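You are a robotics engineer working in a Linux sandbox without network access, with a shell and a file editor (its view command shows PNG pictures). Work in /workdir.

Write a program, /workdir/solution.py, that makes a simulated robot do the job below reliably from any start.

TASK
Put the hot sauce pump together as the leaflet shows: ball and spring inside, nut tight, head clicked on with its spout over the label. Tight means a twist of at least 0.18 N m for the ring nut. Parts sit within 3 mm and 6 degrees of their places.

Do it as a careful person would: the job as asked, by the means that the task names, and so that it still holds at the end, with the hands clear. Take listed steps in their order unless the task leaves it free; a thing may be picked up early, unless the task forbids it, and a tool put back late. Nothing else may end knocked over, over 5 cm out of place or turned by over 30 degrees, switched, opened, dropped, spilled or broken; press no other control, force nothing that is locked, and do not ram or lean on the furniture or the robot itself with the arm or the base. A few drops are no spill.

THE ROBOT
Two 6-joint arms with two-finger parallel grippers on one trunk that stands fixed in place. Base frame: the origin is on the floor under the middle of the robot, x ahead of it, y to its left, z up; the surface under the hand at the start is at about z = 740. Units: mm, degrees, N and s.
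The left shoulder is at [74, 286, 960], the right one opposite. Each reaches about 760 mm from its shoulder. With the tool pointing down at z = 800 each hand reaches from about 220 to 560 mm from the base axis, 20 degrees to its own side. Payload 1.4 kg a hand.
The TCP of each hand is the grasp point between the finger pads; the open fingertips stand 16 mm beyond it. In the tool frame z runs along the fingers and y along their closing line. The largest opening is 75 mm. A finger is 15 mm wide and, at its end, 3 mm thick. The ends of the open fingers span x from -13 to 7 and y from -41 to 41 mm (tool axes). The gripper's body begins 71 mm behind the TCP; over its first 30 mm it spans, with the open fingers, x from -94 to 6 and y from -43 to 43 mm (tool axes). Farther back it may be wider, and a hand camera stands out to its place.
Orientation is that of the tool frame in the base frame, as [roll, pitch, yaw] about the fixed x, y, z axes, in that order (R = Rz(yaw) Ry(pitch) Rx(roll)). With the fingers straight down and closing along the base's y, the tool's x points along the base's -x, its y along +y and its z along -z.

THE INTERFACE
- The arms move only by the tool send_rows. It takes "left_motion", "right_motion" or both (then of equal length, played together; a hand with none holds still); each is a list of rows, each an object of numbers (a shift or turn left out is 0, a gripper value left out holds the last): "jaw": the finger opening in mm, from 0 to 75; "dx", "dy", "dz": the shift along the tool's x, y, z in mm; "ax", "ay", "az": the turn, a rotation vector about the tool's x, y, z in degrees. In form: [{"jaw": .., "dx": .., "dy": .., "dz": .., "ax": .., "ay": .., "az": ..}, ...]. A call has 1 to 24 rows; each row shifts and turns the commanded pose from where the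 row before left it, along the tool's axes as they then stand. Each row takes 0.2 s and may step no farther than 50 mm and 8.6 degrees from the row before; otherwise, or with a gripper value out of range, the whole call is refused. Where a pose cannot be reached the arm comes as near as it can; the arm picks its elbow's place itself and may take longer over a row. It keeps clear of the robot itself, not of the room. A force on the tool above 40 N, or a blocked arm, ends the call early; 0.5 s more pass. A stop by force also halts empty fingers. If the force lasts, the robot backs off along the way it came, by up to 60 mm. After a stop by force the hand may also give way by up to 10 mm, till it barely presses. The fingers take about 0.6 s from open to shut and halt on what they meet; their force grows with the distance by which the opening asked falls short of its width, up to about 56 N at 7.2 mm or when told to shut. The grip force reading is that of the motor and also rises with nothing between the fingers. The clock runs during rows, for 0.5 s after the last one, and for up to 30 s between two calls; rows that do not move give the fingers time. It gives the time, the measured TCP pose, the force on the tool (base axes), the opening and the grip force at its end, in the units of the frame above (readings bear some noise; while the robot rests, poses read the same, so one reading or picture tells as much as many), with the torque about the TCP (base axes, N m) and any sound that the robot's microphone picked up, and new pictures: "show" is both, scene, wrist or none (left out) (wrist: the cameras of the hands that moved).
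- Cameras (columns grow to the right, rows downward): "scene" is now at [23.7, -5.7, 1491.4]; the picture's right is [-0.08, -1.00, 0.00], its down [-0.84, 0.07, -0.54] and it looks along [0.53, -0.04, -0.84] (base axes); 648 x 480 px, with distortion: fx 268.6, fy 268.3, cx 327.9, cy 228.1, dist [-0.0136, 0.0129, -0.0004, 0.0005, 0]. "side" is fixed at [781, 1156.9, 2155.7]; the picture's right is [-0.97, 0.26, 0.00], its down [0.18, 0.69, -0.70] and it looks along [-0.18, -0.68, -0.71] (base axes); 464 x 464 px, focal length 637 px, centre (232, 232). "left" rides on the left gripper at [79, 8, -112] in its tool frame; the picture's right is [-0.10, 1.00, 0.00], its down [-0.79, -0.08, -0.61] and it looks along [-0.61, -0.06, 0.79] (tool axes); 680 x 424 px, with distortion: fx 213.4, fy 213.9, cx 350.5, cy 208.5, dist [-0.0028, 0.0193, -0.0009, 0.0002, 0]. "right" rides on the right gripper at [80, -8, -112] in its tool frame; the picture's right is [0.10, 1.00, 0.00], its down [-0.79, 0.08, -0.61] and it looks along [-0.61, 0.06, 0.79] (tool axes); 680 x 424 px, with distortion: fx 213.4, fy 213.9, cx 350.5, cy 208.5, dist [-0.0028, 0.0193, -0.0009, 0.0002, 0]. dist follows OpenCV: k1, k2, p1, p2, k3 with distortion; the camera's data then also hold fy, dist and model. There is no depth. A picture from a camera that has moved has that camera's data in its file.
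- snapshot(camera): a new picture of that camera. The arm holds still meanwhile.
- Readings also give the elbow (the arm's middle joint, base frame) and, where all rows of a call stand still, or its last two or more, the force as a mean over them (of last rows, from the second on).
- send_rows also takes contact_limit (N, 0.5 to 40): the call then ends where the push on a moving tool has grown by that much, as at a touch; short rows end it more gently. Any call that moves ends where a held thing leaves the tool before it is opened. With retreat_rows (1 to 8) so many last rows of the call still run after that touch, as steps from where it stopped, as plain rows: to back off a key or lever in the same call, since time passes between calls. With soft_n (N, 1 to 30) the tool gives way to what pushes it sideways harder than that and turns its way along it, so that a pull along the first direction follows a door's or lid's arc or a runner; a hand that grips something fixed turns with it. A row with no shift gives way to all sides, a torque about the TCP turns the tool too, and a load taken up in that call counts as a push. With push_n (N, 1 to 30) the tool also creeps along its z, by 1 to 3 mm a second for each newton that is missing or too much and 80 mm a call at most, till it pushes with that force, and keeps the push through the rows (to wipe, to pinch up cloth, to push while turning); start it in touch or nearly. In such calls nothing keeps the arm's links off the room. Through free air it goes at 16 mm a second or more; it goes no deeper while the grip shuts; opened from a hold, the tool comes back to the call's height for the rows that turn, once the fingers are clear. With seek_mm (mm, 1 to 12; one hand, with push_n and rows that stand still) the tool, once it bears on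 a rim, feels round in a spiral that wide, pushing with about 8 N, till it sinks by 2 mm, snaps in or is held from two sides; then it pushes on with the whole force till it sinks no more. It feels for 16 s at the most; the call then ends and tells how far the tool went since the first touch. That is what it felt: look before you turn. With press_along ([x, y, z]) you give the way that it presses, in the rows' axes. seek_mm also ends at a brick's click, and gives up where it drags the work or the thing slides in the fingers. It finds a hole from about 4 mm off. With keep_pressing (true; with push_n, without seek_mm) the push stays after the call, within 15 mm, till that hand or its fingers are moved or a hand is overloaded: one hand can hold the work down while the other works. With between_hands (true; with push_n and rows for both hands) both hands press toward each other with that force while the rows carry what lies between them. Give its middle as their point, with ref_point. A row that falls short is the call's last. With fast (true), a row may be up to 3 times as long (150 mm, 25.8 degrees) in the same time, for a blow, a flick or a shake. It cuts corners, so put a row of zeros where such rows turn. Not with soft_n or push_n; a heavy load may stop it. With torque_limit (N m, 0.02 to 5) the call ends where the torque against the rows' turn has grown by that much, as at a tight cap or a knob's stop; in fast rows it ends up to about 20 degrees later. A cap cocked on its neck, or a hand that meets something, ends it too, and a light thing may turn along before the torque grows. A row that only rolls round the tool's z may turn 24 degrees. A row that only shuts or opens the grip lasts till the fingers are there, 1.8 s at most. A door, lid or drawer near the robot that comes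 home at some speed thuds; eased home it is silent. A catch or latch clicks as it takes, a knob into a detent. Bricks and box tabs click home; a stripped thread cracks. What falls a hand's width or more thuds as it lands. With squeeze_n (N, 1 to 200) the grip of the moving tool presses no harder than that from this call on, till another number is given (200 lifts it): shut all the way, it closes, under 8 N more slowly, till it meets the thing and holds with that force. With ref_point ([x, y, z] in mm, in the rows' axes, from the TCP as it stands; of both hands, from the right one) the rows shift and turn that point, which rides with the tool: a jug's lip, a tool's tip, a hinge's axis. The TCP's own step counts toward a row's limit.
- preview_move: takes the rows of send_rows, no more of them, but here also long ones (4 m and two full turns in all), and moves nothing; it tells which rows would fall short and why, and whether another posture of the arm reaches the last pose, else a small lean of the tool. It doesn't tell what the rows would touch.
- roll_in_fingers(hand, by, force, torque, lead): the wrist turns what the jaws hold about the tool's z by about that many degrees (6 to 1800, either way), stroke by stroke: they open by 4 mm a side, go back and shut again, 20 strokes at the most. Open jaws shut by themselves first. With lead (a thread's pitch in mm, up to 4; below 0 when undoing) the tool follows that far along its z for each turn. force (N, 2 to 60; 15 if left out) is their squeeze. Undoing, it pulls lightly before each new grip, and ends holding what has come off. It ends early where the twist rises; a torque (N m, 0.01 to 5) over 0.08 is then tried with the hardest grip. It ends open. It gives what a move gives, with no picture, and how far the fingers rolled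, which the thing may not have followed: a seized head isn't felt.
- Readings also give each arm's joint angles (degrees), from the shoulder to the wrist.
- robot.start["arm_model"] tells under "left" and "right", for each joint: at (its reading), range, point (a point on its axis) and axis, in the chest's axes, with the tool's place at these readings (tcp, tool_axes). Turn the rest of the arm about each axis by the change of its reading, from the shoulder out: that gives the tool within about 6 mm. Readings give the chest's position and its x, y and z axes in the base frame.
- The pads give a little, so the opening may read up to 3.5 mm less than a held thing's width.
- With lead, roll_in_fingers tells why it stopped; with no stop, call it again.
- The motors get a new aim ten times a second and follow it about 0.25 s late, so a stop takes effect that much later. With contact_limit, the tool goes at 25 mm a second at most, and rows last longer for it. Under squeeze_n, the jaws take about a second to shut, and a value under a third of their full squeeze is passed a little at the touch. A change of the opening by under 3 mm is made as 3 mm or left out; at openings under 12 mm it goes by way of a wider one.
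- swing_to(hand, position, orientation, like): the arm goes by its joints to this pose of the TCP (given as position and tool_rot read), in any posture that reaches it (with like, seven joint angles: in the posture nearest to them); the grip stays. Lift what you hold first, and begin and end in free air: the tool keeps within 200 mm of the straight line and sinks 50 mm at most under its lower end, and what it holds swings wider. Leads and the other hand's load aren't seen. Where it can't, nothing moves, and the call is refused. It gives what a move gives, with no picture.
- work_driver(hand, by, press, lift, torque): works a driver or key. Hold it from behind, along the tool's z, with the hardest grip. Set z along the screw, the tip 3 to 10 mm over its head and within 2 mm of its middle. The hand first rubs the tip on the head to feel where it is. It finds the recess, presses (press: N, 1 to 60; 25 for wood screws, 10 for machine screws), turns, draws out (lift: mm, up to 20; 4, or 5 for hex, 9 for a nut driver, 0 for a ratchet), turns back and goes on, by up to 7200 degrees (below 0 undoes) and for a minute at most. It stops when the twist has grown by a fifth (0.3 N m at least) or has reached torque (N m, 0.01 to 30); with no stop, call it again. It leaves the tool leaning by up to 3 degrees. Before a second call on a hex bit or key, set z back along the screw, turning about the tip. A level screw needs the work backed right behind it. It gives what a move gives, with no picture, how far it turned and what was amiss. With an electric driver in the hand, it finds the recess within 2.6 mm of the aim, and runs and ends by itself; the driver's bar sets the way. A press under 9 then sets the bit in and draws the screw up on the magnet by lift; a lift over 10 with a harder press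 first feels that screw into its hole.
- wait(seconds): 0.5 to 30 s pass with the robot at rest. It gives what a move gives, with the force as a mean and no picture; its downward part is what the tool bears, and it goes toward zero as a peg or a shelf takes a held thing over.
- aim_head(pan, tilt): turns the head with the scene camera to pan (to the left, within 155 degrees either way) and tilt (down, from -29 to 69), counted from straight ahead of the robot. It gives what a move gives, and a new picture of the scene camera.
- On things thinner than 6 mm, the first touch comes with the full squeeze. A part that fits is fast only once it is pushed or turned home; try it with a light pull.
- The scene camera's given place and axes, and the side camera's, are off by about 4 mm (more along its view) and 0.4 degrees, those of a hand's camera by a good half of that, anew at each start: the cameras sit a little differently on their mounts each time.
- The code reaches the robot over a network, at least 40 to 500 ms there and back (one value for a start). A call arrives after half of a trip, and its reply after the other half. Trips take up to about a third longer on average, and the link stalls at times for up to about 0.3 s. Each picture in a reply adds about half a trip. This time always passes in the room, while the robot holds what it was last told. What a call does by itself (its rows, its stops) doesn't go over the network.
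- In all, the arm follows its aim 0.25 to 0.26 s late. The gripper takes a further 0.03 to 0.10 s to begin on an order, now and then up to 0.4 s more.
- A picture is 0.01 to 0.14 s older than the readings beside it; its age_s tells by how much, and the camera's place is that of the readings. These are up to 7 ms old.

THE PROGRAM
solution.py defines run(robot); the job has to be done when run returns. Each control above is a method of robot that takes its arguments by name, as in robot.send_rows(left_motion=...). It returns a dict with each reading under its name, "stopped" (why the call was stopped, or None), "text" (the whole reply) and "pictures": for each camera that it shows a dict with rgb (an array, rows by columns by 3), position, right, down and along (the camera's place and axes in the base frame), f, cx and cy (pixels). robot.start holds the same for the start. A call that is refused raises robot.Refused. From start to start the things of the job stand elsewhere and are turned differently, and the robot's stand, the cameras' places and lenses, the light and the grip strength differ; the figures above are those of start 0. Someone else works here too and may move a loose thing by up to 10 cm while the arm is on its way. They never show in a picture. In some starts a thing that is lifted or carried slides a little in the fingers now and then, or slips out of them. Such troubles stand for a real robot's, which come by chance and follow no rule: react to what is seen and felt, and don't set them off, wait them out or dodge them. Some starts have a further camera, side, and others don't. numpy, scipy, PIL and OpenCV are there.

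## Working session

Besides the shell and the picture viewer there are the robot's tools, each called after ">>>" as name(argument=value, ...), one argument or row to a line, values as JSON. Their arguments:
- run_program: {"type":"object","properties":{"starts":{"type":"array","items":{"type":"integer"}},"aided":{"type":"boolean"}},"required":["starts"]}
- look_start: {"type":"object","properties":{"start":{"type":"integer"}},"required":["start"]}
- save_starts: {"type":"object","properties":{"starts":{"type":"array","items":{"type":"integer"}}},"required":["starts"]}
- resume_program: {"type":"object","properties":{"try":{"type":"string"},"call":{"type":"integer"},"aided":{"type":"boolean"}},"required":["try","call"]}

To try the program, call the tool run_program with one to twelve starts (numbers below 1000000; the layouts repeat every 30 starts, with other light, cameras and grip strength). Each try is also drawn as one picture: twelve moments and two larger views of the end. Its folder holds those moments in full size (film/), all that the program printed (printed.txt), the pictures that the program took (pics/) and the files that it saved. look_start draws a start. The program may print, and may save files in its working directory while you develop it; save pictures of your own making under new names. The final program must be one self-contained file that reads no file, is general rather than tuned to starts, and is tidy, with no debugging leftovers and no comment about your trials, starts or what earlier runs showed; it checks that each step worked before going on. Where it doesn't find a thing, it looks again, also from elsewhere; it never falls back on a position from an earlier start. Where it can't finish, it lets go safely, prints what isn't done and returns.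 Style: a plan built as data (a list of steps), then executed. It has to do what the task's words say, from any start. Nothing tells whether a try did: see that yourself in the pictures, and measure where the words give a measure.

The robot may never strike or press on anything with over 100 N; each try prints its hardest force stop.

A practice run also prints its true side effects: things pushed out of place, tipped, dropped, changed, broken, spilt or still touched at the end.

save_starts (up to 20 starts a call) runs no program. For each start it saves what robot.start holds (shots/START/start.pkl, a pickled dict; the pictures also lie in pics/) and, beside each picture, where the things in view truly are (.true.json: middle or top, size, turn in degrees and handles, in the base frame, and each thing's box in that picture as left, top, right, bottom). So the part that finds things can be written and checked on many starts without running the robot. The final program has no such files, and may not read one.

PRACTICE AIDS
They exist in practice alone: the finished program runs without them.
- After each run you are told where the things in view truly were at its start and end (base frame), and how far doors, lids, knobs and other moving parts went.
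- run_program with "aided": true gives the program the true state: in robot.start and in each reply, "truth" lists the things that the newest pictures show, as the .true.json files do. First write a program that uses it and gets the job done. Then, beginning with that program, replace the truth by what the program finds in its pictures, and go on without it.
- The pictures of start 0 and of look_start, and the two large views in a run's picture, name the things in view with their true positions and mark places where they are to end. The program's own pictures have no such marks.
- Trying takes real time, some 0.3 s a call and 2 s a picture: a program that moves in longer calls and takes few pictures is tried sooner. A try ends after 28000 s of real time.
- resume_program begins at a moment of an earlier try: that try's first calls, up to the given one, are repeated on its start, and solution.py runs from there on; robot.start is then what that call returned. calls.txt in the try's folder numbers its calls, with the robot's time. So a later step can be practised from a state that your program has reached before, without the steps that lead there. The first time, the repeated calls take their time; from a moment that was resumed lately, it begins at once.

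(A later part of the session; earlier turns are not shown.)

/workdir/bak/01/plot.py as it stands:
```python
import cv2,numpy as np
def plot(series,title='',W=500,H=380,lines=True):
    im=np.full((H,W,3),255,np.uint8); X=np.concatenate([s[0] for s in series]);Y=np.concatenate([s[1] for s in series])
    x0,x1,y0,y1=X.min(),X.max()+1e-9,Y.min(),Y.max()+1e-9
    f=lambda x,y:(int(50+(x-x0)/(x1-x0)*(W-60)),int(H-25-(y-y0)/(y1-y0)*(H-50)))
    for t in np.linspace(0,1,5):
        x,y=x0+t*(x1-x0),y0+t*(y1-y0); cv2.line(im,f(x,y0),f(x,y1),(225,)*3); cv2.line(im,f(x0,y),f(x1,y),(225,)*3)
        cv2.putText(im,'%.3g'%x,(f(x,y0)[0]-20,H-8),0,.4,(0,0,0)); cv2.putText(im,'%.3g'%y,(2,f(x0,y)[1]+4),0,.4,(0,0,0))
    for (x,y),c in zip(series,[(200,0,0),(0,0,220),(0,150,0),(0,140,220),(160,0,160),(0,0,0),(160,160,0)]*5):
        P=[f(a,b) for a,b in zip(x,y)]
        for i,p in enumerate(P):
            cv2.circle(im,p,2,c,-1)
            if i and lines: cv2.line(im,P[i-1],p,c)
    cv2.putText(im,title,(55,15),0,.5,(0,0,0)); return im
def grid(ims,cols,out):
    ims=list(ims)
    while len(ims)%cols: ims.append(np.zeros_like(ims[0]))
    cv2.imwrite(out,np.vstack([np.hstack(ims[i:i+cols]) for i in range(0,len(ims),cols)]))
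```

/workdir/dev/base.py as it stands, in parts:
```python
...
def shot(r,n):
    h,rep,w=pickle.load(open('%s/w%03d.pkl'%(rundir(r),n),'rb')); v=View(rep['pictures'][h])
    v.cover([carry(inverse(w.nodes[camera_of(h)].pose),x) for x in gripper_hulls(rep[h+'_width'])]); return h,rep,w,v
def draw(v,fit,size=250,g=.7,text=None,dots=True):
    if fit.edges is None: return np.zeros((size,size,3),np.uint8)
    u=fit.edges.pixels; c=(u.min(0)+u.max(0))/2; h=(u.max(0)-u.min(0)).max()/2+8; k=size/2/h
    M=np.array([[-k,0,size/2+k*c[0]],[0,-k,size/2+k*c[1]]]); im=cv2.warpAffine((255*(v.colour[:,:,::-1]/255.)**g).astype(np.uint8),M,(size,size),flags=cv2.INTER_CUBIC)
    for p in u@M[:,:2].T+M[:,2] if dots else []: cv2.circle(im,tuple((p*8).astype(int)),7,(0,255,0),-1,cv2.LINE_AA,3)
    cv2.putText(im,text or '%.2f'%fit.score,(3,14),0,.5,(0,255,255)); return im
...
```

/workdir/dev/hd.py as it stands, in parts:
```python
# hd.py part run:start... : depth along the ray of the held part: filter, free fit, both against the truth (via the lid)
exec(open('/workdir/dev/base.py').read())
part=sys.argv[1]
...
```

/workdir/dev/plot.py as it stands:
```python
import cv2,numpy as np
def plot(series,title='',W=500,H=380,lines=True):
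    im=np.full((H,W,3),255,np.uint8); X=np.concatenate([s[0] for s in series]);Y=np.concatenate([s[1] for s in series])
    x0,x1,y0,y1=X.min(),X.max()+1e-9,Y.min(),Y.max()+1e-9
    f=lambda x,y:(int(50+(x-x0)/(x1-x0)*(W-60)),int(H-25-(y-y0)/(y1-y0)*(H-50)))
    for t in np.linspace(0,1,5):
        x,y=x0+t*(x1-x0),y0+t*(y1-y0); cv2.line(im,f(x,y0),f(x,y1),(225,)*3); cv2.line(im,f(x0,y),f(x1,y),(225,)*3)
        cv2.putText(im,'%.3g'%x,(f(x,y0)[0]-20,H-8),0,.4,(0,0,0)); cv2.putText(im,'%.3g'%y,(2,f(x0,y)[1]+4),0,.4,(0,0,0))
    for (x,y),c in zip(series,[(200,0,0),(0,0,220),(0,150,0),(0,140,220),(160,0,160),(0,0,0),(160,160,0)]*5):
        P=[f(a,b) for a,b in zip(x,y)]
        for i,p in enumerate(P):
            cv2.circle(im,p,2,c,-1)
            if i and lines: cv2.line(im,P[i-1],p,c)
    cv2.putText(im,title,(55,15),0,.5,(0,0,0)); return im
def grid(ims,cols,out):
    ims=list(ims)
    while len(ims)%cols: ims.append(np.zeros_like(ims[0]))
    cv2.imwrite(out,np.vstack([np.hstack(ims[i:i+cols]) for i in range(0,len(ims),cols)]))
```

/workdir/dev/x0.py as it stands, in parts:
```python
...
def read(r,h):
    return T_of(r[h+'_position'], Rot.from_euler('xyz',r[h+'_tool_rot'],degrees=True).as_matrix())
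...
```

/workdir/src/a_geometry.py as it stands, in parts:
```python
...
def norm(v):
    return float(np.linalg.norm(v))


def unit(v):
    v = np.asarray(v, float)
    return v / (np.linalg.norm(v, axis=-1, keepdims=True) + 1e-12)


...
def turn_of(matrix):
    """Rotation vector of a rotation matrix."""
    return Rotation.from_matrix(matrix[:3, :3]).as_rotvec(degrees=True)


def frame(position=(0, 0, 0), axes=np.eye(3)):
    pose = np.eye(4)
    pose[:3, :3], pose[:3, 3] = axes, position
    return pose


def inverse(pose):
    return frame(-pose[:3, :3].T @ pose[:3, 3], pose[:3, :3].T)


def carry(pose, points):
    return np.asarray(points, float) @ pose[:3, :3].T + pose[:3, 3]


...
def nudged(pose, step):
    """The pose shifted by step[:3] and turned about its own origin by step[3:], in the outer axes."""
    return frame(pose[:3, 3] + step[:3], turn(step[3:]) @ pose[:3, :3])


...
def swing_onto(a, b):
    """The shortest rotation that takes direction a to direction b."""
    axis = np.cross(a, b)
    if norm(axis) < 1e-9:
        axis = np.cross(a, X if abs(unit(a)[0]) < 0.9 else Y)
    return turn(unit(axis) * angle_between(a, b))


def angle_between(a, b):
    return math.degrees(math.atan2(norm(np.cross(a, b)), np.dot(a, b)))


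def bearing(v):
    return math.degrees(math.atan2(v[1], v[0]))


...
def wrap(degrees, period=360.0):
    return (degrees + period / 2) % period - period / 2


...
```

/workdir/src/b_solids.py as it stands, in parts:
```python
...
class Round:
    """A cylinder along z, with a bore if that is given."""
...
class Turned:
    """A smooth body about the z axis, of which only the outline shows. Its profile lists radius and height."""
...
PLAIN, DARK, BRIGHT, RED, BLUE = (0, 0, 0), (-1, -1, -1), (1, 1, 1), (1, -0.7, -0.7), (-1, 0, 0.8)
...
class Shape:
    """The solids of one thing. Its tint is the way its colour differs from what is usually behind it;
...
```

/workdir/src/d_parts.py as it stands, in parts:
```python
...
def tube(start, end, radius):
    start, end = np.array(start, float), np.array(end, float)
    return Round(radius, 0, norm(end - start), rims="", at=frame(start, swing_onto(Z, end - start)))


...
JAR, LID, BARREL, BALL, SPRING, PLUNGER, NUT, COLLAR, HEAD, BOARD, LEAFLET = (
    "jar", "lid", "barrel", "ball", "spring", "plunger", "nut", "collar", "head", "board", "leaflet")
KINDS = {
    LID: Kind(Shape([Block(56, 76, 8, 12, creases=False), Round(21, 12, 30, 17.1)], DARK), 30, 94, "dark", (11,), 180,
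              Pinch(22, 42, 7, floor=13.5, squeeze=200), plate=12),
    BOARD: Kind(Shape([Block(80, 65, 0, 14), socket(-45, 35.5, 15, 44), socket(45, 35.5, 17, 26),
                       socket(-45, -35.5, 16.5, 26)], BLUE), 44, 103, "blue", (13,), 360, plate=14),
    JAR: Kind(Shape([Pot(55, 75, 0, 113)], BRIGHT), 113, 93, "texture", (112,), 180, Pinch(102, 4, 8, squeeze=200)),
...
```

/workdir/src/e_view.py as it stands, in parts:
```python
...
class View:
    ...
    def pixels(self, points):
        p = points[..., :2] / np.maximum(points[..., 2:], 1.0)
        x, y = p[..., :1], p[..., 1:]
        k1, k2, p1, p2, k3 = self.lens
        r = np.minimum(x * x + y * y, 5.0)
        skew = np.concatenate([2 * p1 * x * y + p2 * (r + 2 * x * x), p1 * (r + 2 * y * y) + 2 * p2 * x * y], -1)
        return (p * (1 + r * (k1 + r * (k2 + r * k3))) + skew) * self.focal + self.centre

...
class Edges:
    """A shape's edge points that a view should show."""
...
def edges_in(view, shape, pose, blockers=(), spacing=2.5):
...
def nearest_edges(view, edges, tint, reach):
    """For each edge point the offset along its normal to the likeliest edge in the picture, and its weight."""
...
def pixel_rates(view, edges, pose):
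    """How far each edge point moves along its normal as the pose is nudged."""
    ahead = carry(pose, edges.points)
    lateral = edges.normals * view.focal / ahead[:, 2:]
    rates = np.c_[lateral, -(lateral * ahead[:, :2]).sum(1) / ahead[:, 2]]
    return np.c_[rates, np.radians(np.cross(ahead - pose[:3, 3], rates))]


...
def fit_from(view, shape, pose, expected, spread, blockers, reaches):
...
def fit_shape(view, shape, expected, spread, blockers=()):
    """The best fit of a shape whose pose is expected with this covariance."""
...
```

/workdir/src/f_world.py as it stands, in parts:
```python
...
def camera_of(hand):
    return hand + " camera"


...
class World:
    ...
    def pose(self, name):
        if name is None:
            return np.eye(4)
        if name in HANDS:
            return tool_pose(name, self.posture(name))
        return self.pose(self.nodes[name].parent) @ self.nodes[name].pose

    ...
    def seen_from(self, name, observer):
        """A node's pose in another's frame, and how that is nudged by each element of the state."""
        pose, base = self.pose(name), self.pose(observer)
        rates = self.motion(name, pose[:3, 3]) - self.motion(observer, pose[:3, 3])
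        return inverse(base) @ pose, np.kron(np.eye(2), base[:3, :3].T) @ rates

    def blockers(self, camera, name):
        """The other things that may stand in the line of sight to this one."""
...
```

View /workdir/v/a.png

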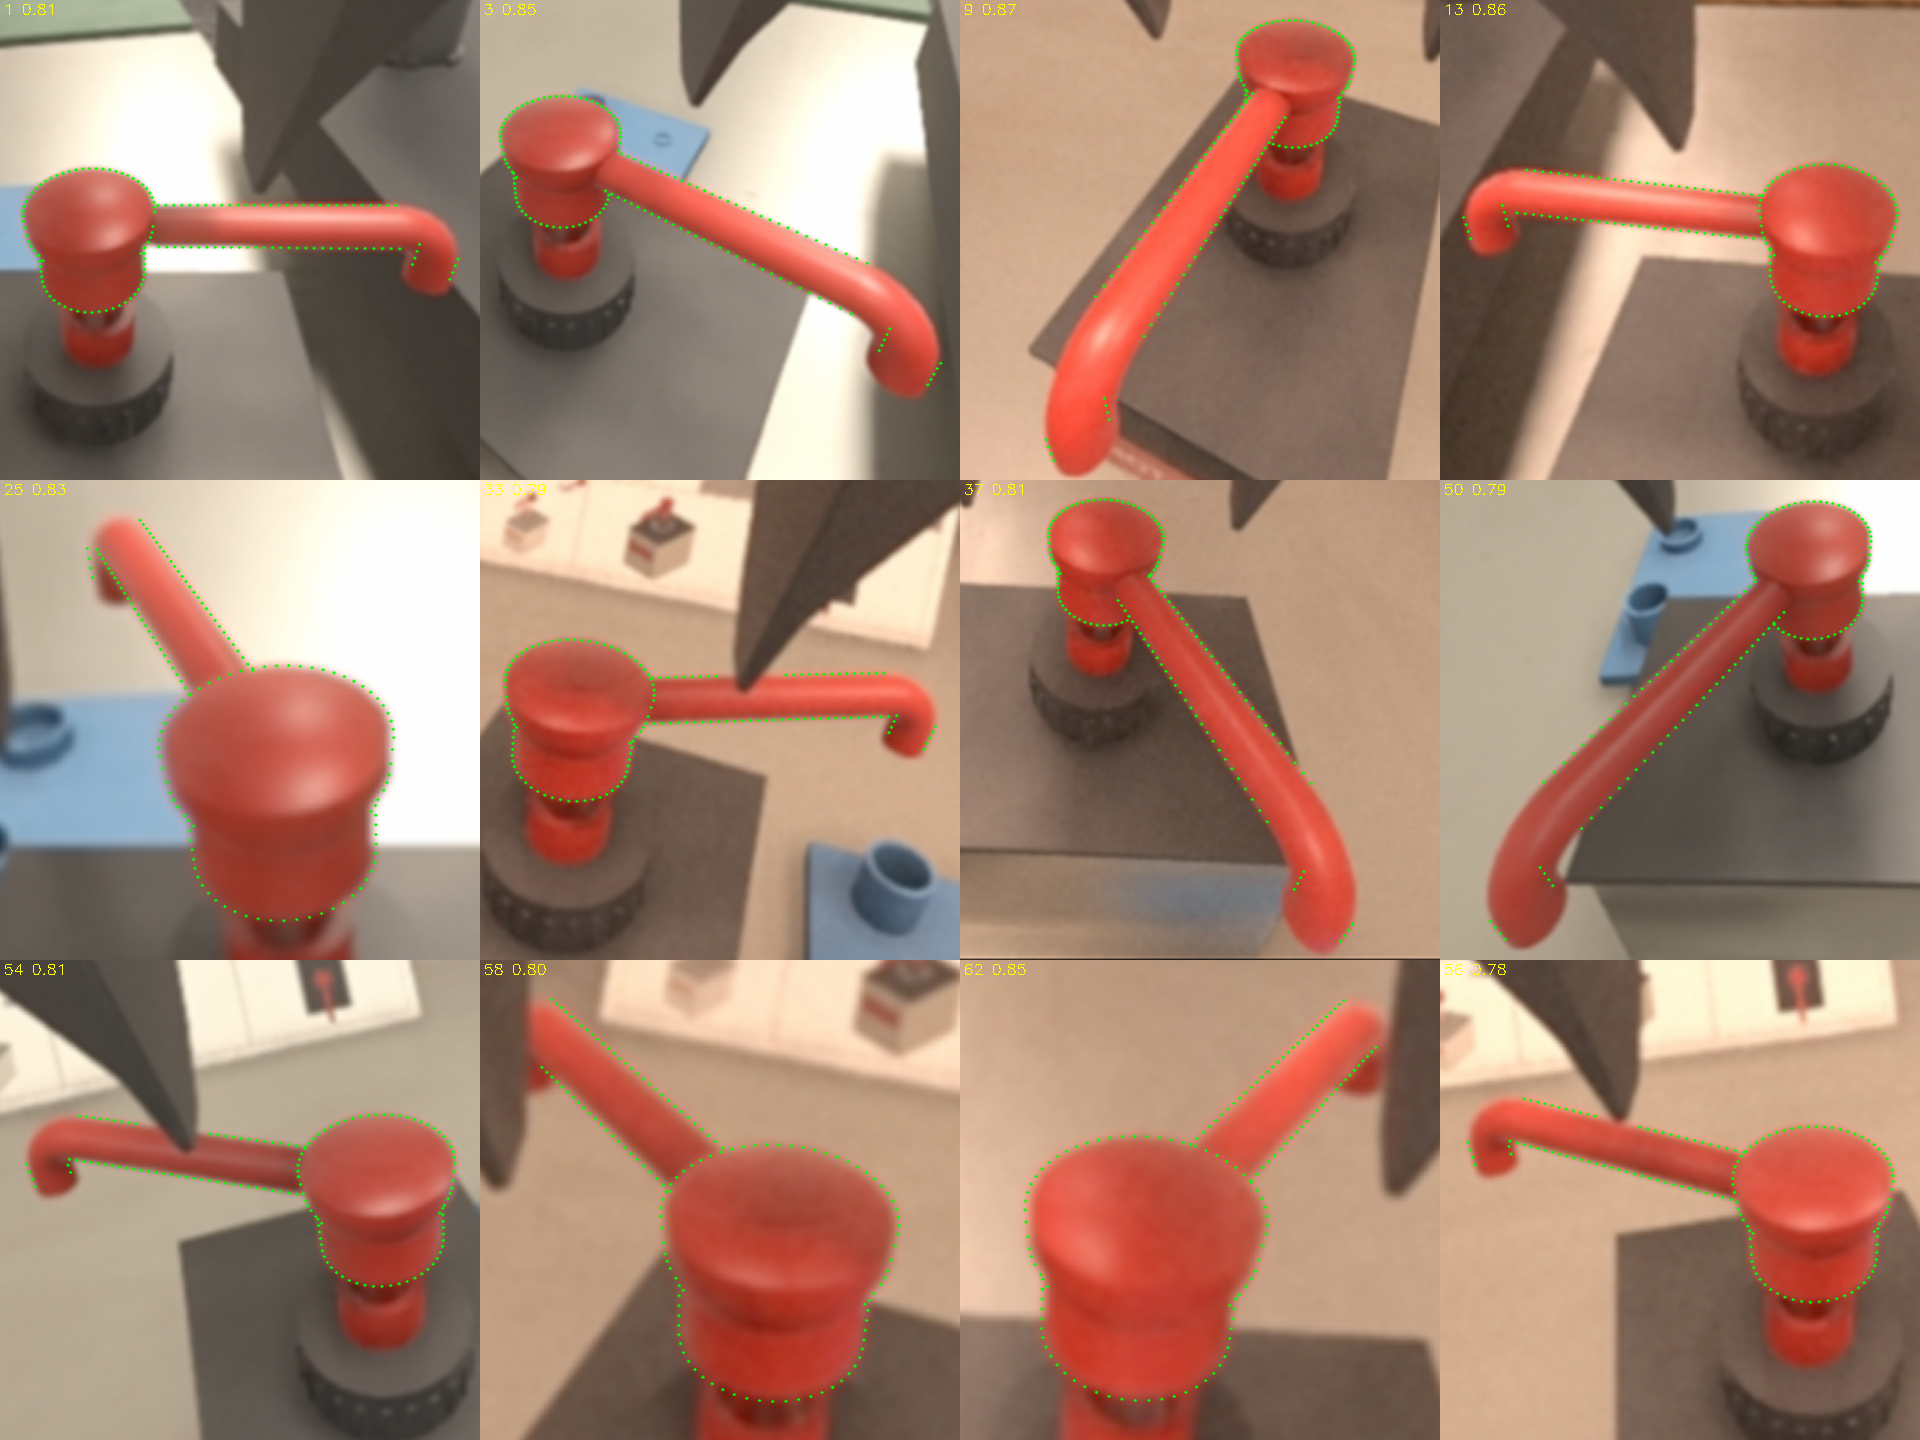

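```bash
cd /workdir && cat > dev/ba.py <<'E'
# bundle adjustment of a shape from series of views referenced to the lid
exec(open('/workdir/dev/base.py').read())
from scipy.spatial import cKDTree
def views(run,series,name):
    D=[]; P=[]
    for k,ns in enumerate(series):
        for n in ns:
            h,rep,w,v=shot(run,n); ex,rates=w.seen_from(LID,camera_of(h)); bl=w.blockers(camera_of(h),LID)
            f=fit_shape(v,KINDS[LID].shape,ex,rates@w.cov@rates.T+np.diag([2,2,2,.3,.3,.3])**2,bl)
            if f.score>.6: D.append((k,n,v,f.pose,np.linalg.inv(f.weight+np.diag([1,1,1,9,9,9.]))+np.diag([.15,.15,.15,.03,.03,.03])**2,h))
        P.append(inverse(w.pose(LID))@w.pose(name))
    return D,P
def bundle(D,P,make,p,sig,iters=(2,1.4,1,1,1)):
    keys=list(p); p0=np.array([p[k] for k in keys],float); x=p0.copy(); sg=np.array([sig.get(k,2.) for k in keys]); ns=len(keys); bias=0.; own=[np.zeros(6) for _ in D]
    for reach in iters:
        shape=make(**dict(zip(keys,x))); pert=[make(**dict(zip(keys,x+.2*e))) for e in np.eye(ns)]
        n=ns+1+6*len(P); A=np.zeros((n,n)); b=np.zeros(n); keep=[]; sc=[]
        for (k,_,v,L,S,h),o in zip(D,own):
            Lp=nudged(L,o); Q=Lp@P[k]; e=edges_in(v,shape,Q); off,st=nearest_edges(v,e,shape.tint,reach); r=off-bias*e.outline
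            J=np.zeros((len(r),n)); J[:,ns]=e.outline
            for i,s in enumerate(pert):
                q=edges_in(v,s,Q,spacing=1.2); d,j=cKDTree(np.c_[q.pixels,4*q.normals]).query(np.c_[e.pixels,4*e.normals])
                J[:,i]=np.where(d<2,((q.pixels[j]-e.pixels)*(q.normals[j]+e.normals)/2).sum(1),0)/.2
            J[:,ns+1+6*k:ns+7+6*k]=pixel_rates(v,e,Q)@np.kron(np.eye(2),Lp[:3,:3])
            e2=Edges(carry(P[k],e.points),e.pixels,e.normals,e.outline,1); K=pixel_rates(v,e2,Lp)
            wt=st/(1+(r/(.6*reach))**2)/.45**2; Si=np.linalg.inv(S)
            C=np.linalg.inv(K.T@(K*wt[:,None])+Si); B=J.T@(K*wt[:,None]); g=K.T@(wt*r)-Si@o
            A+=J.T@(J*wt[:,None])-B@C@B.T; b+=J.T@(wt*r)-B@C@g; keep.append((C,B,g)); sc.append(np.mean(st*np.exp(-.5*(r/.6)**2)))
        A[:ns,:ns]+=np.diag(sg**-2.); b[:ns]-=(x-p0)/sg**2; A[ns,ns]+=100; b[ns]-=100*bias; A[ns+1:,ns+1:]+=np.eye(6*len(P))*.1
        d=np.linalg.solve(A,b); x+=d[:ns]; bias+=d[ns]
        P[:]=[nudged(T,d[ns+1+6*k:ns+7+6*k]) for k,T in enumerate(P)]
        own=[o+C@(g-B.T@d) for o,(C,B,g) in zip(own,keep)]
        print('score %.3f bias %.2f'%(np.mean(sc),bias),{k:round(float(a),2) for k,a in zip(keys,x)},flush=True)
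    for T in P: print(T[:3,3],turn_of(swing_onto(Z,T[:3,2])),bearing(T[:3,0]))
    return dict(zip(keys,x))
def check(D,P,shape,hgt):
    R=[]
    for k,n,v,L,S,h in D:
        Q=L@P[k]; f=fit_from(v,shape,Q,Q,np.diag([5,5,5,2,2,2.])**2,(),[1.4,1,1,1]); ray=unit(carry(Q,hgt/2*Z))
        R.append((n,f.score,ray@(f.pose-Q)[:3,3],-np.degrees(np.arcsin(ray@L[:3,2])),wrap(bearing(L[:3,:3].T@-Q[:3,1])-bearing(L[:3,:3].T@ray)),angle_between(f.pose[:3,2],Q[:3,2])))
    R=np.array(R); print('ray mean %.2f sd %.2f tilt %.2f score %.3f'%(R[:,2].mean(),R[:,2].std(),R[:,5].mean(),R[:,1].mean())); return R
E
cat > /tmp/q.py <<'E'
exec(open('/workdir/dev/ba.py').read())
D,P=views('028:42',[range(1,17),range(25,41),range(50,66)],HEAD); print(len(D))
def make(r0,r1,z1,r2,z2,r3,z3,r4,z4,z5,ra,za,rb,zb,ny,nr,nz,by,bz):
    a,b=np.array([0,-19,za]),np.array([0,-84,zb])
    return Shape([Turned(((0,0),(r0,0),(r1,z1),(r2,z2),(r3,z3),(r4,z4),(0,z5))),
       Turned(((ra,0),(rb,norm(b-a))),frame(a,swing_onto(Z,b-a))),
       Round(nr,nz,12,rims='low',at=frame((0,ny,0))), tube((0,by+3,bz+3),(0,by-3,bz-3),nr)],RED)
p=dict(r0=16,r1=16,z1=13.5,r2=18.5,z2=19.4,r3=19.1,z3=25.5,r4=12,z4=28.3,z5=29,ra=5.6,za=19.5,rb=5.4,zb=21.5,ny=-98.5,nr=5.3,nz=2,by=-95,bz=18)
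p=bundle(D,P,make,p,dict(z1=1,z2=1,r4=.7,z5=.5),(2,2,1.4,1,1,1))
R=check(D,P,make(**p),29); print(R.round(1)[np.argsort(R[:,4])]); check(D,P,KINDS[HEAD].shape,29)
ims=[]
for k,n,v,L,S,h in D[::4][:12]:
    Q=L@P[k]; ims.append(draw(v,fit_from(v,make(**p),Q,Q,np.eye(6)*.3,(),[1,1]),480,text=str(n)))
ims+=[ims[0]]*12
cv2.imwrite('v/a.png',np.vstack([np.hstack(ims[i:i+4]) for i in (0,4,8)]))
E
time python /tmp/q.py
```

```text
42
score 0.537 bias -0.22 {'r0': 16.13, 'r1': 16.17, 'z1': 13.57, 'r2': 18.81, 'z2': 19.81, 'r3': 18.96, 'z3': 26.1, 'r4': 12.01, 'z4': 27.95, 'z5': 29.0, 'ra': 5.93, 'za': 19.14, 'rb': 6.01, 'zb': 19.67, 'ny': -98.58, 'nr': 5.86, 'nz': 0.6, 'by': -93.51, 'bz': 17.73}
score 0.732 bias -0.33 {'r0': 16.18, 'r1': 16.24, 'z1': 13.56, 'r2': 18.96, 'z2': 20.04, 'r3': 18.97, 'z3': 26.38, 'r4': 12.01, 'z4': 28.37, 'z5': 29.0, 'ra': 6.05, 'za': 19.08, 'rb': 6.15, 'zb': 19.09, 'ny': -98.45, 'nr': 6.02, 'nz': -0.09, 'by': -93.59, 'bz': 16.64}
score 0.771 bias -0.38 {'r0': 16.21, 'r1': 16.24, 'z1': 13.43, 'r2': 19.01, 'z2': 20.1, 'r3': 18.99, 'z3': 26.47, 'r4': 11.97, 'z4': 28.03, 'z5': 28.98, 'ra': 6.09, 'za': 19.07, 'rb': 6.18, 'zb': 18.93, 'ny': -98.33, 'nr': 6.09, 'nz': -0.28, 'by': -93.75, 'bz': 16.13}
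score 0.783 bias -0.41 {'r0': 16.26, 'r1': 16.23, 'z1': 13.27, 'r2': 19.05, 'z2': 20.11, 'r3': 19.02, 'z3': 26.48, 'r4': 11.98, 'z4': 28.11, 'z5': 28.99, 'ra': 6.11, 'za': 19.07, 'rb': 6.2, 'zb': 18.91, 'ny': -98.29, 'nr': 6.12, 'nz': -0.31, 'by': -93.63, 'bz': 16.17}
score 0.784 bias -0.42 {'r0': 16.27, 'r1': 16.22, 'z1': 13.14, 'r2': 19.06, 'z2': 20.14, 'r3': 19.03, 'z3': 26.47, 'r4': 12.0, 'z4': 28.27, 'z5': 29.0, 'ra': 6.12, 'za': 19.05, 'rb': 6.21, 'zb': 18.86, 'ny': -98.26, 'nr': 6.12, 'nz': -0.36, 'by': -93.43, 'bz': 16.29}
score 0.785 bias -0.43 {'r0': 16.28, 'r1': 16.22, 'z1': 13.05, 'r2': 19.07, 'z2': 20.19, 'r3': 19.04, 'z3': 26.47, 'r4': 12.01, 'z4': 28.38, 'z5': 29.0, 'ra': 6.12, 'za': 19.05, 'rb': 6.21, 'zb': 18.83, 'ny': -98.25, 'nr': 6.13, 'nz': -0.4, 'by': -93.28, 'bz': 16.38}
[-0.33  0.3  66.97] [-1.32  0.52  0.  ] -1.6983244326513065
[-0.03  1.61 66.48] [0.2  0.23 0.  ] 116.95654629390992
[-0.28  1.42 66.48] [0.02 0.43 0.  ] -122.64999977907455
ray mean 0.35 sd 1.96 tilt 0.86 score 0.826
[[   7.     0.9    1.2   42.9 -167.6    1. ]
 [   6.     0.8   -1.3   30.6 -166.2    0.7]
 [   8.     0.8   -2.    30.8 -165.8    0.7]
 [   5.     0.9    1.3   41.9 -164.     0.5]
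 [  37.     0.8   -0.3   41.8 -150.6    0.9]
 [  38.     0.8    0.7   30.6 -150.1    0.9]
 [   3.     0.9   -0.2   41.6 -129.2    0.7]
 [   4.     0.8    2.4   30.3 -129.1    0.7]
 [  36.     0.8    3.5   30.4 -117.8    0.8]
 [  35.     0.9    1.1   40.7 -116.8    0.5]
 [   1.     0.8    1.4   41.8  -97.6    0.8]
 [   2.     0.8    1.8   30.6  -97.1    1.8]
 [  34.     0.8   -0.9   30.6  -81.9    1.9]
 [  33.     0.8   -0.9   40.6  -80.4    0.3]
 [  31.     0.8   -1.    43.1  -47.2    0.4]
 [  30.     0.8   -2.    30.6  -46.8    0.1]
 [  32.     0.8   -0.9   30.7  -45.8    0.5]
 [  29.     0.9   -1.2   42.6  -45.     1.3]
 [  63.     0.8    1.9   31.1  -29.6    0.4]
 [  62.     0.9   -1.7   41.9  -28.7    0.3]
 [  27.     0.8   -0.7   41.6   -9.6    0.7]
 [  28.     0.7    3.2   30.    -9.6    1.7]
 [  61.     0.7    8.3   30.4    2.9    0.5]
 [  60.     0.8   -0.3   40.2    4.8    0.8]
 [  26.     0.8    1.1   31.3   21.4    0.7]
 [  25.     0.9    0.7   42.    21.5    0.7]
 [  59.     0.8    0.2   29.9   38.2    1. ]
 [  58.     0.8   -2.4   40.4   39.8    0.1]
 [  56.     0.9   -1.3   42.5   71.     0.4]
 [  55.     0.8   -0.9   30.6   72.9    2.1]
 [  57.     0.8   -1.1   30.4   73.7    2.4]
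 [  54.     0.9   -0.5   42.7   74.7    0.1]
 [  13.     0.8    0.1   43.1   88.8    1.3]
 [  14.     0.8    2.7   30.5   89.5    1.6]
 [  52.     0.9    0.2   42.3  109.9    0.8]
 [  53.     0.8    3.4   30.8  110.3    1.1]
 [  12.     0.9    1.8   30.8  122.6    1.2]
 [  11.     0.9   -0.3   40.9  123.8    0.3]
 [  50.     0.8   -1.3   43.3  140.8    0.2]
 [  51.     0.8   -0.9   31.3  141.2    1.2]
 [  10.     0.8   -0.1   30.3  157.8    1.4]
 [   9.     0.8   -0.3   40.8  158.6    0.8]]
ray mean -0.39 sd 2.79 tilt 2.24 score 0.801
real	0m19.166s
user	0m19.045s
sys	0m0.320s
```

```bash
cd /workdir; wc -l src/*; cat src/a_geometry.py src/b_solids.py src/d_parts.py
```

```text
    92 src/a_geometry.py
   259 src/b_solids.py
   132 src/c_kinematics.py
    66 src/d_parts.py
   198 src/e_view.py
   177 src/f_world.py
   143 src/g_rig.py
   338 src/h_plan.py
    68 src/i_eyes.py
   219 src/j_find.py
   163 src/k_scout.py
   214 src/l_handling.py
   286 src/m_assembly.py
    58 src/n_main.py
  2413 total
import copy
import itertools
import math
from dataclasses import dataclass
from functools import cached_property, partial

import cv2
import numpy as np
from scipy import ndimage
from scipy.spatial.transform import Rotation

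# --------------------------------------------------------------------------- geometry (mm, degrees)

X, Y, Z = np.eye(3)
TABLE = 740.0


def norm(v):
    return float(np.linalg.norm(v))


def unit(v):
    v = np.asarray(v, float)
    return v / (np.linalg.norm(v, axis=-1, keepdims=True) + 1e-12)


def turn(vector):
    """Rotation matrix of a rotation vector."""
    return cv2.Rodrigues(np.radians(np.asarray(vector, float)))[0]


def turn_of(matrix):
    """Rotation vector of a rotation matrix."""
    return Rotation.from_matrix(matrix[:3, :3]).as_rotvec(degrees=True)


def frame(position=(0, 0, 0), axes=np.eye(3)):
    pose = np.eye(4)
    pose[:3, :3], pose[:3, 3] = axes, position
    return pose


def inverse(pose):
    return frame(-pose[:3, :3].T @ pose[:3, 3], pose[:3, :3].T)


def carry(pose, points):
    return np.asarray(points, float) @ pose[:3, :3].T + pose[:3, 3]


def moved(pose, shift):
    return frame(pose[:3, 3] + shift, pose[:3, :3])


def nudged(pose, step):
    """The pose shifted by step[:3] and turned about its own origin by step[3:], in the outer axes."""
    return frame(pose[:3, 3] + step[:3], turn(step[3:]) @ pose[:3, :3])


def gap(pose, origin):
    """The step that nudges origin to pose."""
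    return np.r_[pose[:3, 3] - origin[:3, 3], turn_of(pose[:3, :3] @ origin[:3, :3].T)]


def swing_onto(a, b):
    """The shortest rotation that takes direction a to direction b."""
    axis = np.cross(a, b)
    if norm(axis) < 1e-9:
        axis = np.cross(a, X if abs(unit(a)[0]) < 0.9 else Y)
    return turn(unit(axis) * angle_between(a, b))


def angle_between(a, b):
    return math.degrees(math.atan2(norm(np.cross(a, b)), np.dot(a, b)))


def bearing(v):
    return math.degrees(math.atan2(v[1], v[0]))


def toward(degrees):
    return np.array([math.cos(math.radians(degrees)), math.sin(math.radians(degrees)), 0.0])


def wrap(degrees, period=360.0):
    return (degrees + period / 2) % period - period / 2


def flat(v):
    return np.array([v[0], v[1], 0.0])


# --------------------------------------------------------------------------- solids and their edges
# edges(eye) gives points, tangents, outward directions and whether each point lies on the outline
# (1: unless the thing itself lies behind it, 2: always);
# depth(eye, ends) gives how far each sight line from the eye to an end runs through the solid;
# distance(points) gives how far each point lies outside it.


def span_between(origin, step, low, high):
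    step = np.where(np.abs(step) < 1e-9, 1e-9, step)
    a, b = (low - origin) / step, (high - origin) / step
    return np.minimum(a, b), np.maximum(a, b)


def span_within(origin, step, radius):
    a = np.einsum("ij,ij->i", step, step) + 1e-12
    b = step @ origin
    root = np.sqrt(np.maximum(b * b - a * (origin @ origin - radius ** 2), 0))
    return (-b - root) / a, (-b + root) / a


def overlap(*spans):
    low, high = 0.0, 1.0
    for a, b in spans:
        low, high = np.maximum(low, a), np.minimum(high, b)
    return np.maximum(high - low, 0)


def outside_of(*excesses):
    return np.sqrt(sum(np.maximum(e, 0) ** 2 for e in excesses)) + np.minimum(np.max(excesses, axis=0), 0)


def spokes(count):
    a = (np.arange(count) + 0.5) * 2 * math.pi / count
    return np.c_[np.cos(a), np.sin(a), np.zeros(count)]


def segment(a, b, outward, outline, pitch):
    count = max(2, int(norm(b - a) / pitch))
    share = (np.arange(count)[:, None] + 0.5) / count
    return a + share * (b - a), np.tile(unit(b - a), (count, 1)), np.tile(outward, (count, 1)), np.full(count, int(outline))


@dataclass
class Round:
    """A cylinder along z, with a bore if that is given."""
    radius: float
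    low: float
    high: float
    bore: float = 0.0
    rims: str = "low high"
    at: np.ndarray = None

    def edges(self, eye, pitch):
        found = []
        for name, z, up in (("low", self.low, -1), ("high", self.high, 1)):
            for radius, side in ((self.radius, 1), (self.bore, -1)):
                if radius and name in self.rims:
                    out = spokes(max(12, int(2 * math.pi * radius / pitch)))
                    points = radius * out + z * Z
                    wall_seen = side * np.einsum("ij,ij->i", out, eye - points) > 0
                    face_seen = up * (eye[2] - z) > 0
                    outward = side * out if face_seen else np.tile(up * Z, (len(out), 1))
                    keep = wall_seen | face_seen
                    found.append((points[keep], np.cross(Z, out)[keep], outward[keep], (wall_seen != face_seen)[keep] + 0))
        away = norm(eye[:2])
        if away > self.radius:
            for side in (-1, 1):
                out = toward(bearing(eye) + side * math.degrees(math.acos(self.radius / away)))
                found.append(segment(self.radius * out + self.low * Z, self.radius * out + self.high * Z, out, True, pitch))
        return found

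    def depth(self, eye, ends):
        step = ends - eye
        spans = [span_between(eye[2], step[:, 2], self.low, self.high), span_within(eye[:2], step[:, :2], self.radius)]
        inside = overlap(*spans)
        if self.bore:
            inside = inside - overlap(*spans, span_within(eye[:2], step[:, :2], self.bore))
        return inside * np.linalg.norm(step, axis=1)

    def distance(self, points):
        x, y, z = np.moveaxis(points, -1, 0)
        return outside_of(np.hypot(x, y) - self.radius, np.maximum(self.low - z, z - self.high))


@dataclass
class Turned:
    """A smooth body about the z axis, of which only the outline shows. Its profile lists radius and height."""
    profile: tuple
    at: np.ndarray = None

    def edges(self, eye, pitch):
        profile, found = np.array(self.profile, float), []
        normals = unit(np.diff(profile, axis=0)[:, ::-1] * (1, -1))
        grazing = (normals * (profile[:-1] - (0, eye[2]))).sum(1) / (normals[:, 0] * norm(eye[:2]) + 1e-9)
        limits = np.arccos(np.clip(grazing, -1, 1))

        def around(angles, pair):
            angles = np.atleast_1d(angles) + math.atan2(eye[1], eye[0])
            return np.c_[pair[0] * np.cos(angles), pair[0] * np.sin(angles), np.full(len(angles), pair[1])]

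        for i, side in itertools.product(range(len(normals)), (1, -1)):
            if 0 < limits[i] < math.pi:
                ends = [around(side * limits[i], pair)[0] for pair in (profile[i], profile[i + 1], normals[i])]
                found.append(segment(*ends, True, pitch))
            if i and limits[i] != limits[i - 1] and np.linalg.det(normals[i - 1:i + 1]) > 0:
                count = math.ceil(abs(limits[i] - limits[i - 1]) * profile[i, 0] / pitch)
                angles = side * (limits[i - 1] + (limits[i] - limits[i - 1]) * (np.arange(count) + 0.5) / count)
                outward = around(angles, unit(normals[i] + normals[i - 1]))
                found.append((around(angles, profile[i]), np.cross(Z, around(angles, (1, 0))), outward, np.full(count, 1)))
        return found

    @cached_property
    def core(self):
        return [Round(min(a[0], b[0]), a[1], b[1]) for a, b in zip(self.profile, self.profile[1:]) if b[1] > a[1]]

    def depth(self, eye, ends):
        return sum(piece.depth(eye, ends) for piece in self.core)

    def distance(self, points):
        return np.min([piece.distance(points) for piece in self.core], axis=0) - 1


@dataclass
class Block:
    """A box about the z axis."""
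    half_x: float
    half_y: float
    low: float
    high: float
    creases: bool = True
    at: np.ndarray = None

    def edges(self, eye, pitch):
        low, high = np.array([-self.half_x, -self.half_y, self.low]), np.array([self.half_x, self.half_y, self.high])
        seen, found = (eye < low, eye > high), []
        for along, i, j in ((0, 1, 2), (1, 0, 2), (2, 0, 1)):
            for m, n in ((0, 0), (0, 1), (1, 0), (1, 1)):
                if seen[m][i] + 0 + seen[n][j] in ((1, 2) if self.creases else (1,)):
                    a, outward = low.copy(), np.zeros(3)
                    a[i], a[j] = (low, high)[m][i], (low, high)[n][j]
                    b = a.copy()
                    b[along] = high[along]
                    outward[i if seen[n][j] else j] = 2 * (m if seen[n][j] else n) - 1
                    found.append(segment(a, b, outward, seen[m][i] != seen[n][j], 1.5 * pitch))
        return found

    def spans(self, eye, step, inset=0.0):
        halves = (self.half_x - inset, self.half_y - inset)
        return [span_between(eye[2], step[:, 2], self.low, self.high)] + [
            span_between(eye[i], step[:, i], -half, half) for i, half in enumerate(halves)]

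    def depth(self, eye, ends):
        return overlap(*self.spans(eye, ends - eye)) * np.linalg.norm(ends - eye, axis=1)

    def across(self, points):
        return outside_of(np.abs(points[..., 0]) - self.half_x, np.abs(points[..., 1]) - self.half_y)

    def distance(self, points):
        return outside_of(self.across(points), np.maximum(self.low - points[..., 2], points[..., 2] - self.high))


@dataclass
class Pot(Block):
    """An open box with rounded corners, whose rim shows as a bright line."""
    wall: float = 3.0
    corner: float = 4.5

    def edges(self, eye, pitch):
        half, found = np.array([self.half_x, self.half_y, 0.0]), []
        for out, along in ((X, Y), (-X, Y), (Y, X), (-Y, X)):
            run = (half - self.corner - 2) * along
            for inset, z, outward, on_rim in ((0, self.high, out, True), (self.wall, self.high, -out, True),
                                              (self.wall, self.low + 4.5, -out, False), (0.3, self.low + 0.7, out - Z, False)):
                middle = (half - inset) * out + z * Z
                found.append(segment(middle - run, middle + run, outward, 2 * on_rim, 1.5 * pitch))
        for signs in ((1, 1, 0), (1, -1, 0), (-1, 1, 0), (-1, -1, 0)):
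            middle = (half - self.corner) * signs
            sides = Round(self.corner, self.low + 4, self.high - 4, rims="").edges(eye - middle, 1.5 * pitch)
            found += [(p + middle, t, o, 0 * outline) for p, t, o, outline in sides if (o[0] * signs >= 0).all()]
        return found

    def depth(self, eye, ends):
        step, cut = ends - eye, self.half_x + self.half_y - self.corner
        spans = self.spans(eye, step) + [span_between(eye @ d, step @ d, -cut, cut) for d in (X + Y, X - Y)]
        return (overlap(*spans) - overlap(*spans, *self.spans(eye, step, self.wall))) * np.linalg.norm(step, axis=1)

    def across(self, points):
        return np.abs(super().across(points) + self.wall / 2) - self.wall / 2


@dataclass
class Sphere:
    radius: float
    at: np.ndarray = None

    def edges(self, eye, pitch):
        sine = self.radius / norm(eye)
        ring = spokes(max(12, int(2 * math.pi * self.radius / pitch))) @ swing_onto(Z, eye).T
        out = sine * unit(eye) + math.sqrt(max(1 - sine ** 2, 0)) * ring
        return [(self.radius * out, np.cross(unit(eye), ring), out, np.full(len(out), 1))]

    def depth(self, eye, ends):
        step = ends - eye
        return overlap(span_within(eye, step, self.radius)) * np.linalg.norm(step, axis=1)

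    def distance(self, points):
        return np.linalg.norm(points, axis=-1) - self.radius


@dataclass
class Wires:
    """Bare edges that hide nothing: each a start, an end and an outward direction."""
    lines: list
    at: np.ndarray = None

    def edges(self, eye, pitch):
        return [segment(a, b, outward, True, pitch) for a, b, outward in self.lines]

    def depth(self, eye, ends):
        return np.zeros(len(ends))


PLAIN, DARK, BRIGHT, RED, BLUE = (0, 0, 0), (-1, -1, -1), (1, 1, 1), (1, -0.7, -0.7), (-1, 0, 0.8)
WIRY = None


@dataclass
class Shape:
    """The solids of one thing. Its tint is the way its colour differs from what is usually behind it;
    a wiry thing stands out only by its texture."""
    solids: list
    tint: tuple = PLAIN

    def edges(self, eye, pitch):
        found = []
        for solid in self.solids:
            if solid.at is None:
                found += solid.edges(eye, pitch)
            else:
                axes = solid.at[:3, :3].T
                found += [(carry(solid.at, p), t @ axes, o @ axes, outline)
                          for p, t, o, outline in solid.edges(carry(inverse(solid.at), eye), pitch)]
        return [np.concatenate(column) for column in zip(*found)]

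    def depth(self, eye, ends):
        total = np.zeros(len(ends))
        for solid in self.solids:
            if solid.at is None:
                total += solid.depth(eye, ends)
            else:
                back = inverse(solid.at)
                total += solid.depth(carry(back, eye), carry(back, ends))
        return total

    def distance(self, points):
        return np.min([solid.distance(points if solid.at is None else carry(inverse(solid.at), points))
                       for solid in self.solids], axis=0)


# --------------------------------------------------------------------------- the things of the job
# Each thing's frame has its origin at the middle of its foot and z up along its axis.


@dataclass
class Pinch:
    height: float               # where on the thing's axis the pads take it
    width: float
    depth: float                # how far behind the fingertips that point lies
    floor: float = 1.0          # the fingertips stay above this height
    squeeze: float = 30.0


@dataclass
class Kind:
    shape: Shape
    height: float
    radius: float
    cue: str                    # what makes it stand out from the table
    levels: tuple               # the heights at which that cue is looked for, the lowest first
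    symmetry: float = 0.0       # the turn about z that maps it onto itself; 0: any
    pinch: Pinch = None
    lying: tuple = None         # on its side: how high its foot's middle lies, and the angle of its axis to the vertical
    side_pinch: Pinch = None    # how it is taken then
    plate: float = 0.0          # the height of a flat top on which other things may stand


def tube(start, end, radius):
    start, end = np.array(start, float), np.array(end, float)
    return Round(radius, 0, norm(end - start), rims="", at=frame(start, swing_onto(Z, end - start)))


def socket(x, y, radius, top):
    return Round(radius, 14, top, radius - 3, rims="high", at=frame((x, y, 0)))


JAR, LID, BARREL, BALL, SPRING, PLUNGER, NUT, COLLAR, HEAD, BOARD, LEAFLET = (
    "jar", "lid", "barrel", "ball", "spring", "plunger", "nut", "collar", "head", "board", "leaflet")
KINDS = {
    LID: Kind(Shape([Block(56, 76, 8, 12, creases=False), Round(21, 12, 30, 17.1)], DARK), 30, 94, "dark", (11,), 180,
              Pinch(22, 42, 7, floor=13.5, squeeze=200), plate=12),
    BOARD: Kind(Shape([Block(80, 65, 0, 14), socket(-45, 35.5, 15, 44), socket(45, 35.5, 17, 26),
                       socket(-45, -35.5, 16.5, 26)], BLUE), 44, 103, "blue", (13,), 360, plate=14),
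    JAR: Kind(Shape([Pot(55, 75, 0, 113)], BRIGHT), 113, 93, "texture", (112,), 180, Pinch(102, 4, 8, squeeze=200)),
    LEAFLET: Kind(Shape([Block(210, 25, 0, 306, at=frame(axes=turn(-30 * X)) @ frame(25 * Y)),
                         Block(225, 120, 0, 5, at=frame(115 * Y))]), 265, 290, "white", (8,), 360),
    NUT: Kind(Shape([Round(25.2, 0, 20.5, 8.05)], DARK), 21, 25, "dark", (18,), pinch=Pinch(11, 50, 7, floor=2, squeeze=45)),
    HEAD: Kind(Shape([Turned(((0, 0), (16, 0), (16, 13.5), (18.5, 19.4), (19.1, 25.5), (12, 28.3), (0, 29))),
                      tube((0, -19, 19.5), (0, -88, 21.5), 6), tube((0, -100, 14), (0, -100, 3), 5)], RED),
               29, 105, "red", (21,), 360, Pinch(22, 38, 10, squeeze=200)),
    COLLAR: Kind(Shape([Round(12, 0, 14, 8.3)], RED), 14, 12, "red", (9,), pinch=Pinch(7, 24, 5.5, floor=0),
                 lying=(12, 90), side_pinch=Pinch(7, 24, 5, floor=0)),
    BARREL: Kind(Shape([Round(11.8, 0, 26, rims="low"), Round(16.4, 26, 101.5, 14.3, rims="low"),
                        Round(19.8, 101.5, 104, 14.3)]), 104, 20, "texture", (10, 102.5, 102.5),
                 pinch=Pinch(102.7, 39.6, 8, squeeze=40), lying=(14.9, 87.3), side_pinch=Pinch(55, 32.4, 8)),
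    PLUNGER: Kind(Shape([Round(13.2, 0, 15.4), Round(6.85, 15.4, 81, rims="high")]), 81, 13, "texture", (10, 45, 76),
                  pinch=Pinch(66, 13.8, 10, squeeze=40), lying=(13.3, 94.5), side_pinch=Pinch(48, 13.8, 5, squeeze=40)),
    SPRING: Kind(Shape([Round(11.7, 1.2, 38.9)], WIRY), 40, 11.5, "texture", (8, 32), pinch=Pinch(31, 23, 9),
                 lying=(11.5, 90), side_pinch=Pinch(22, 23, 7)),
    BALL: Kind(Shape([Sphere(7, frame((0, 0, 7)))], WIRY), 14, 7, "texture", (7,),
               pinch=Pinch(7, 14, 4.5, floor=-1, squeeze=20)),
}
BULKY = (LID, BOARD, JAR, LEAFLET)
LABEL = np.array([(x, -75, z) for x in np.linspace(-36, 36, 9) for z in (55, 62, 71, 78)], float)
```

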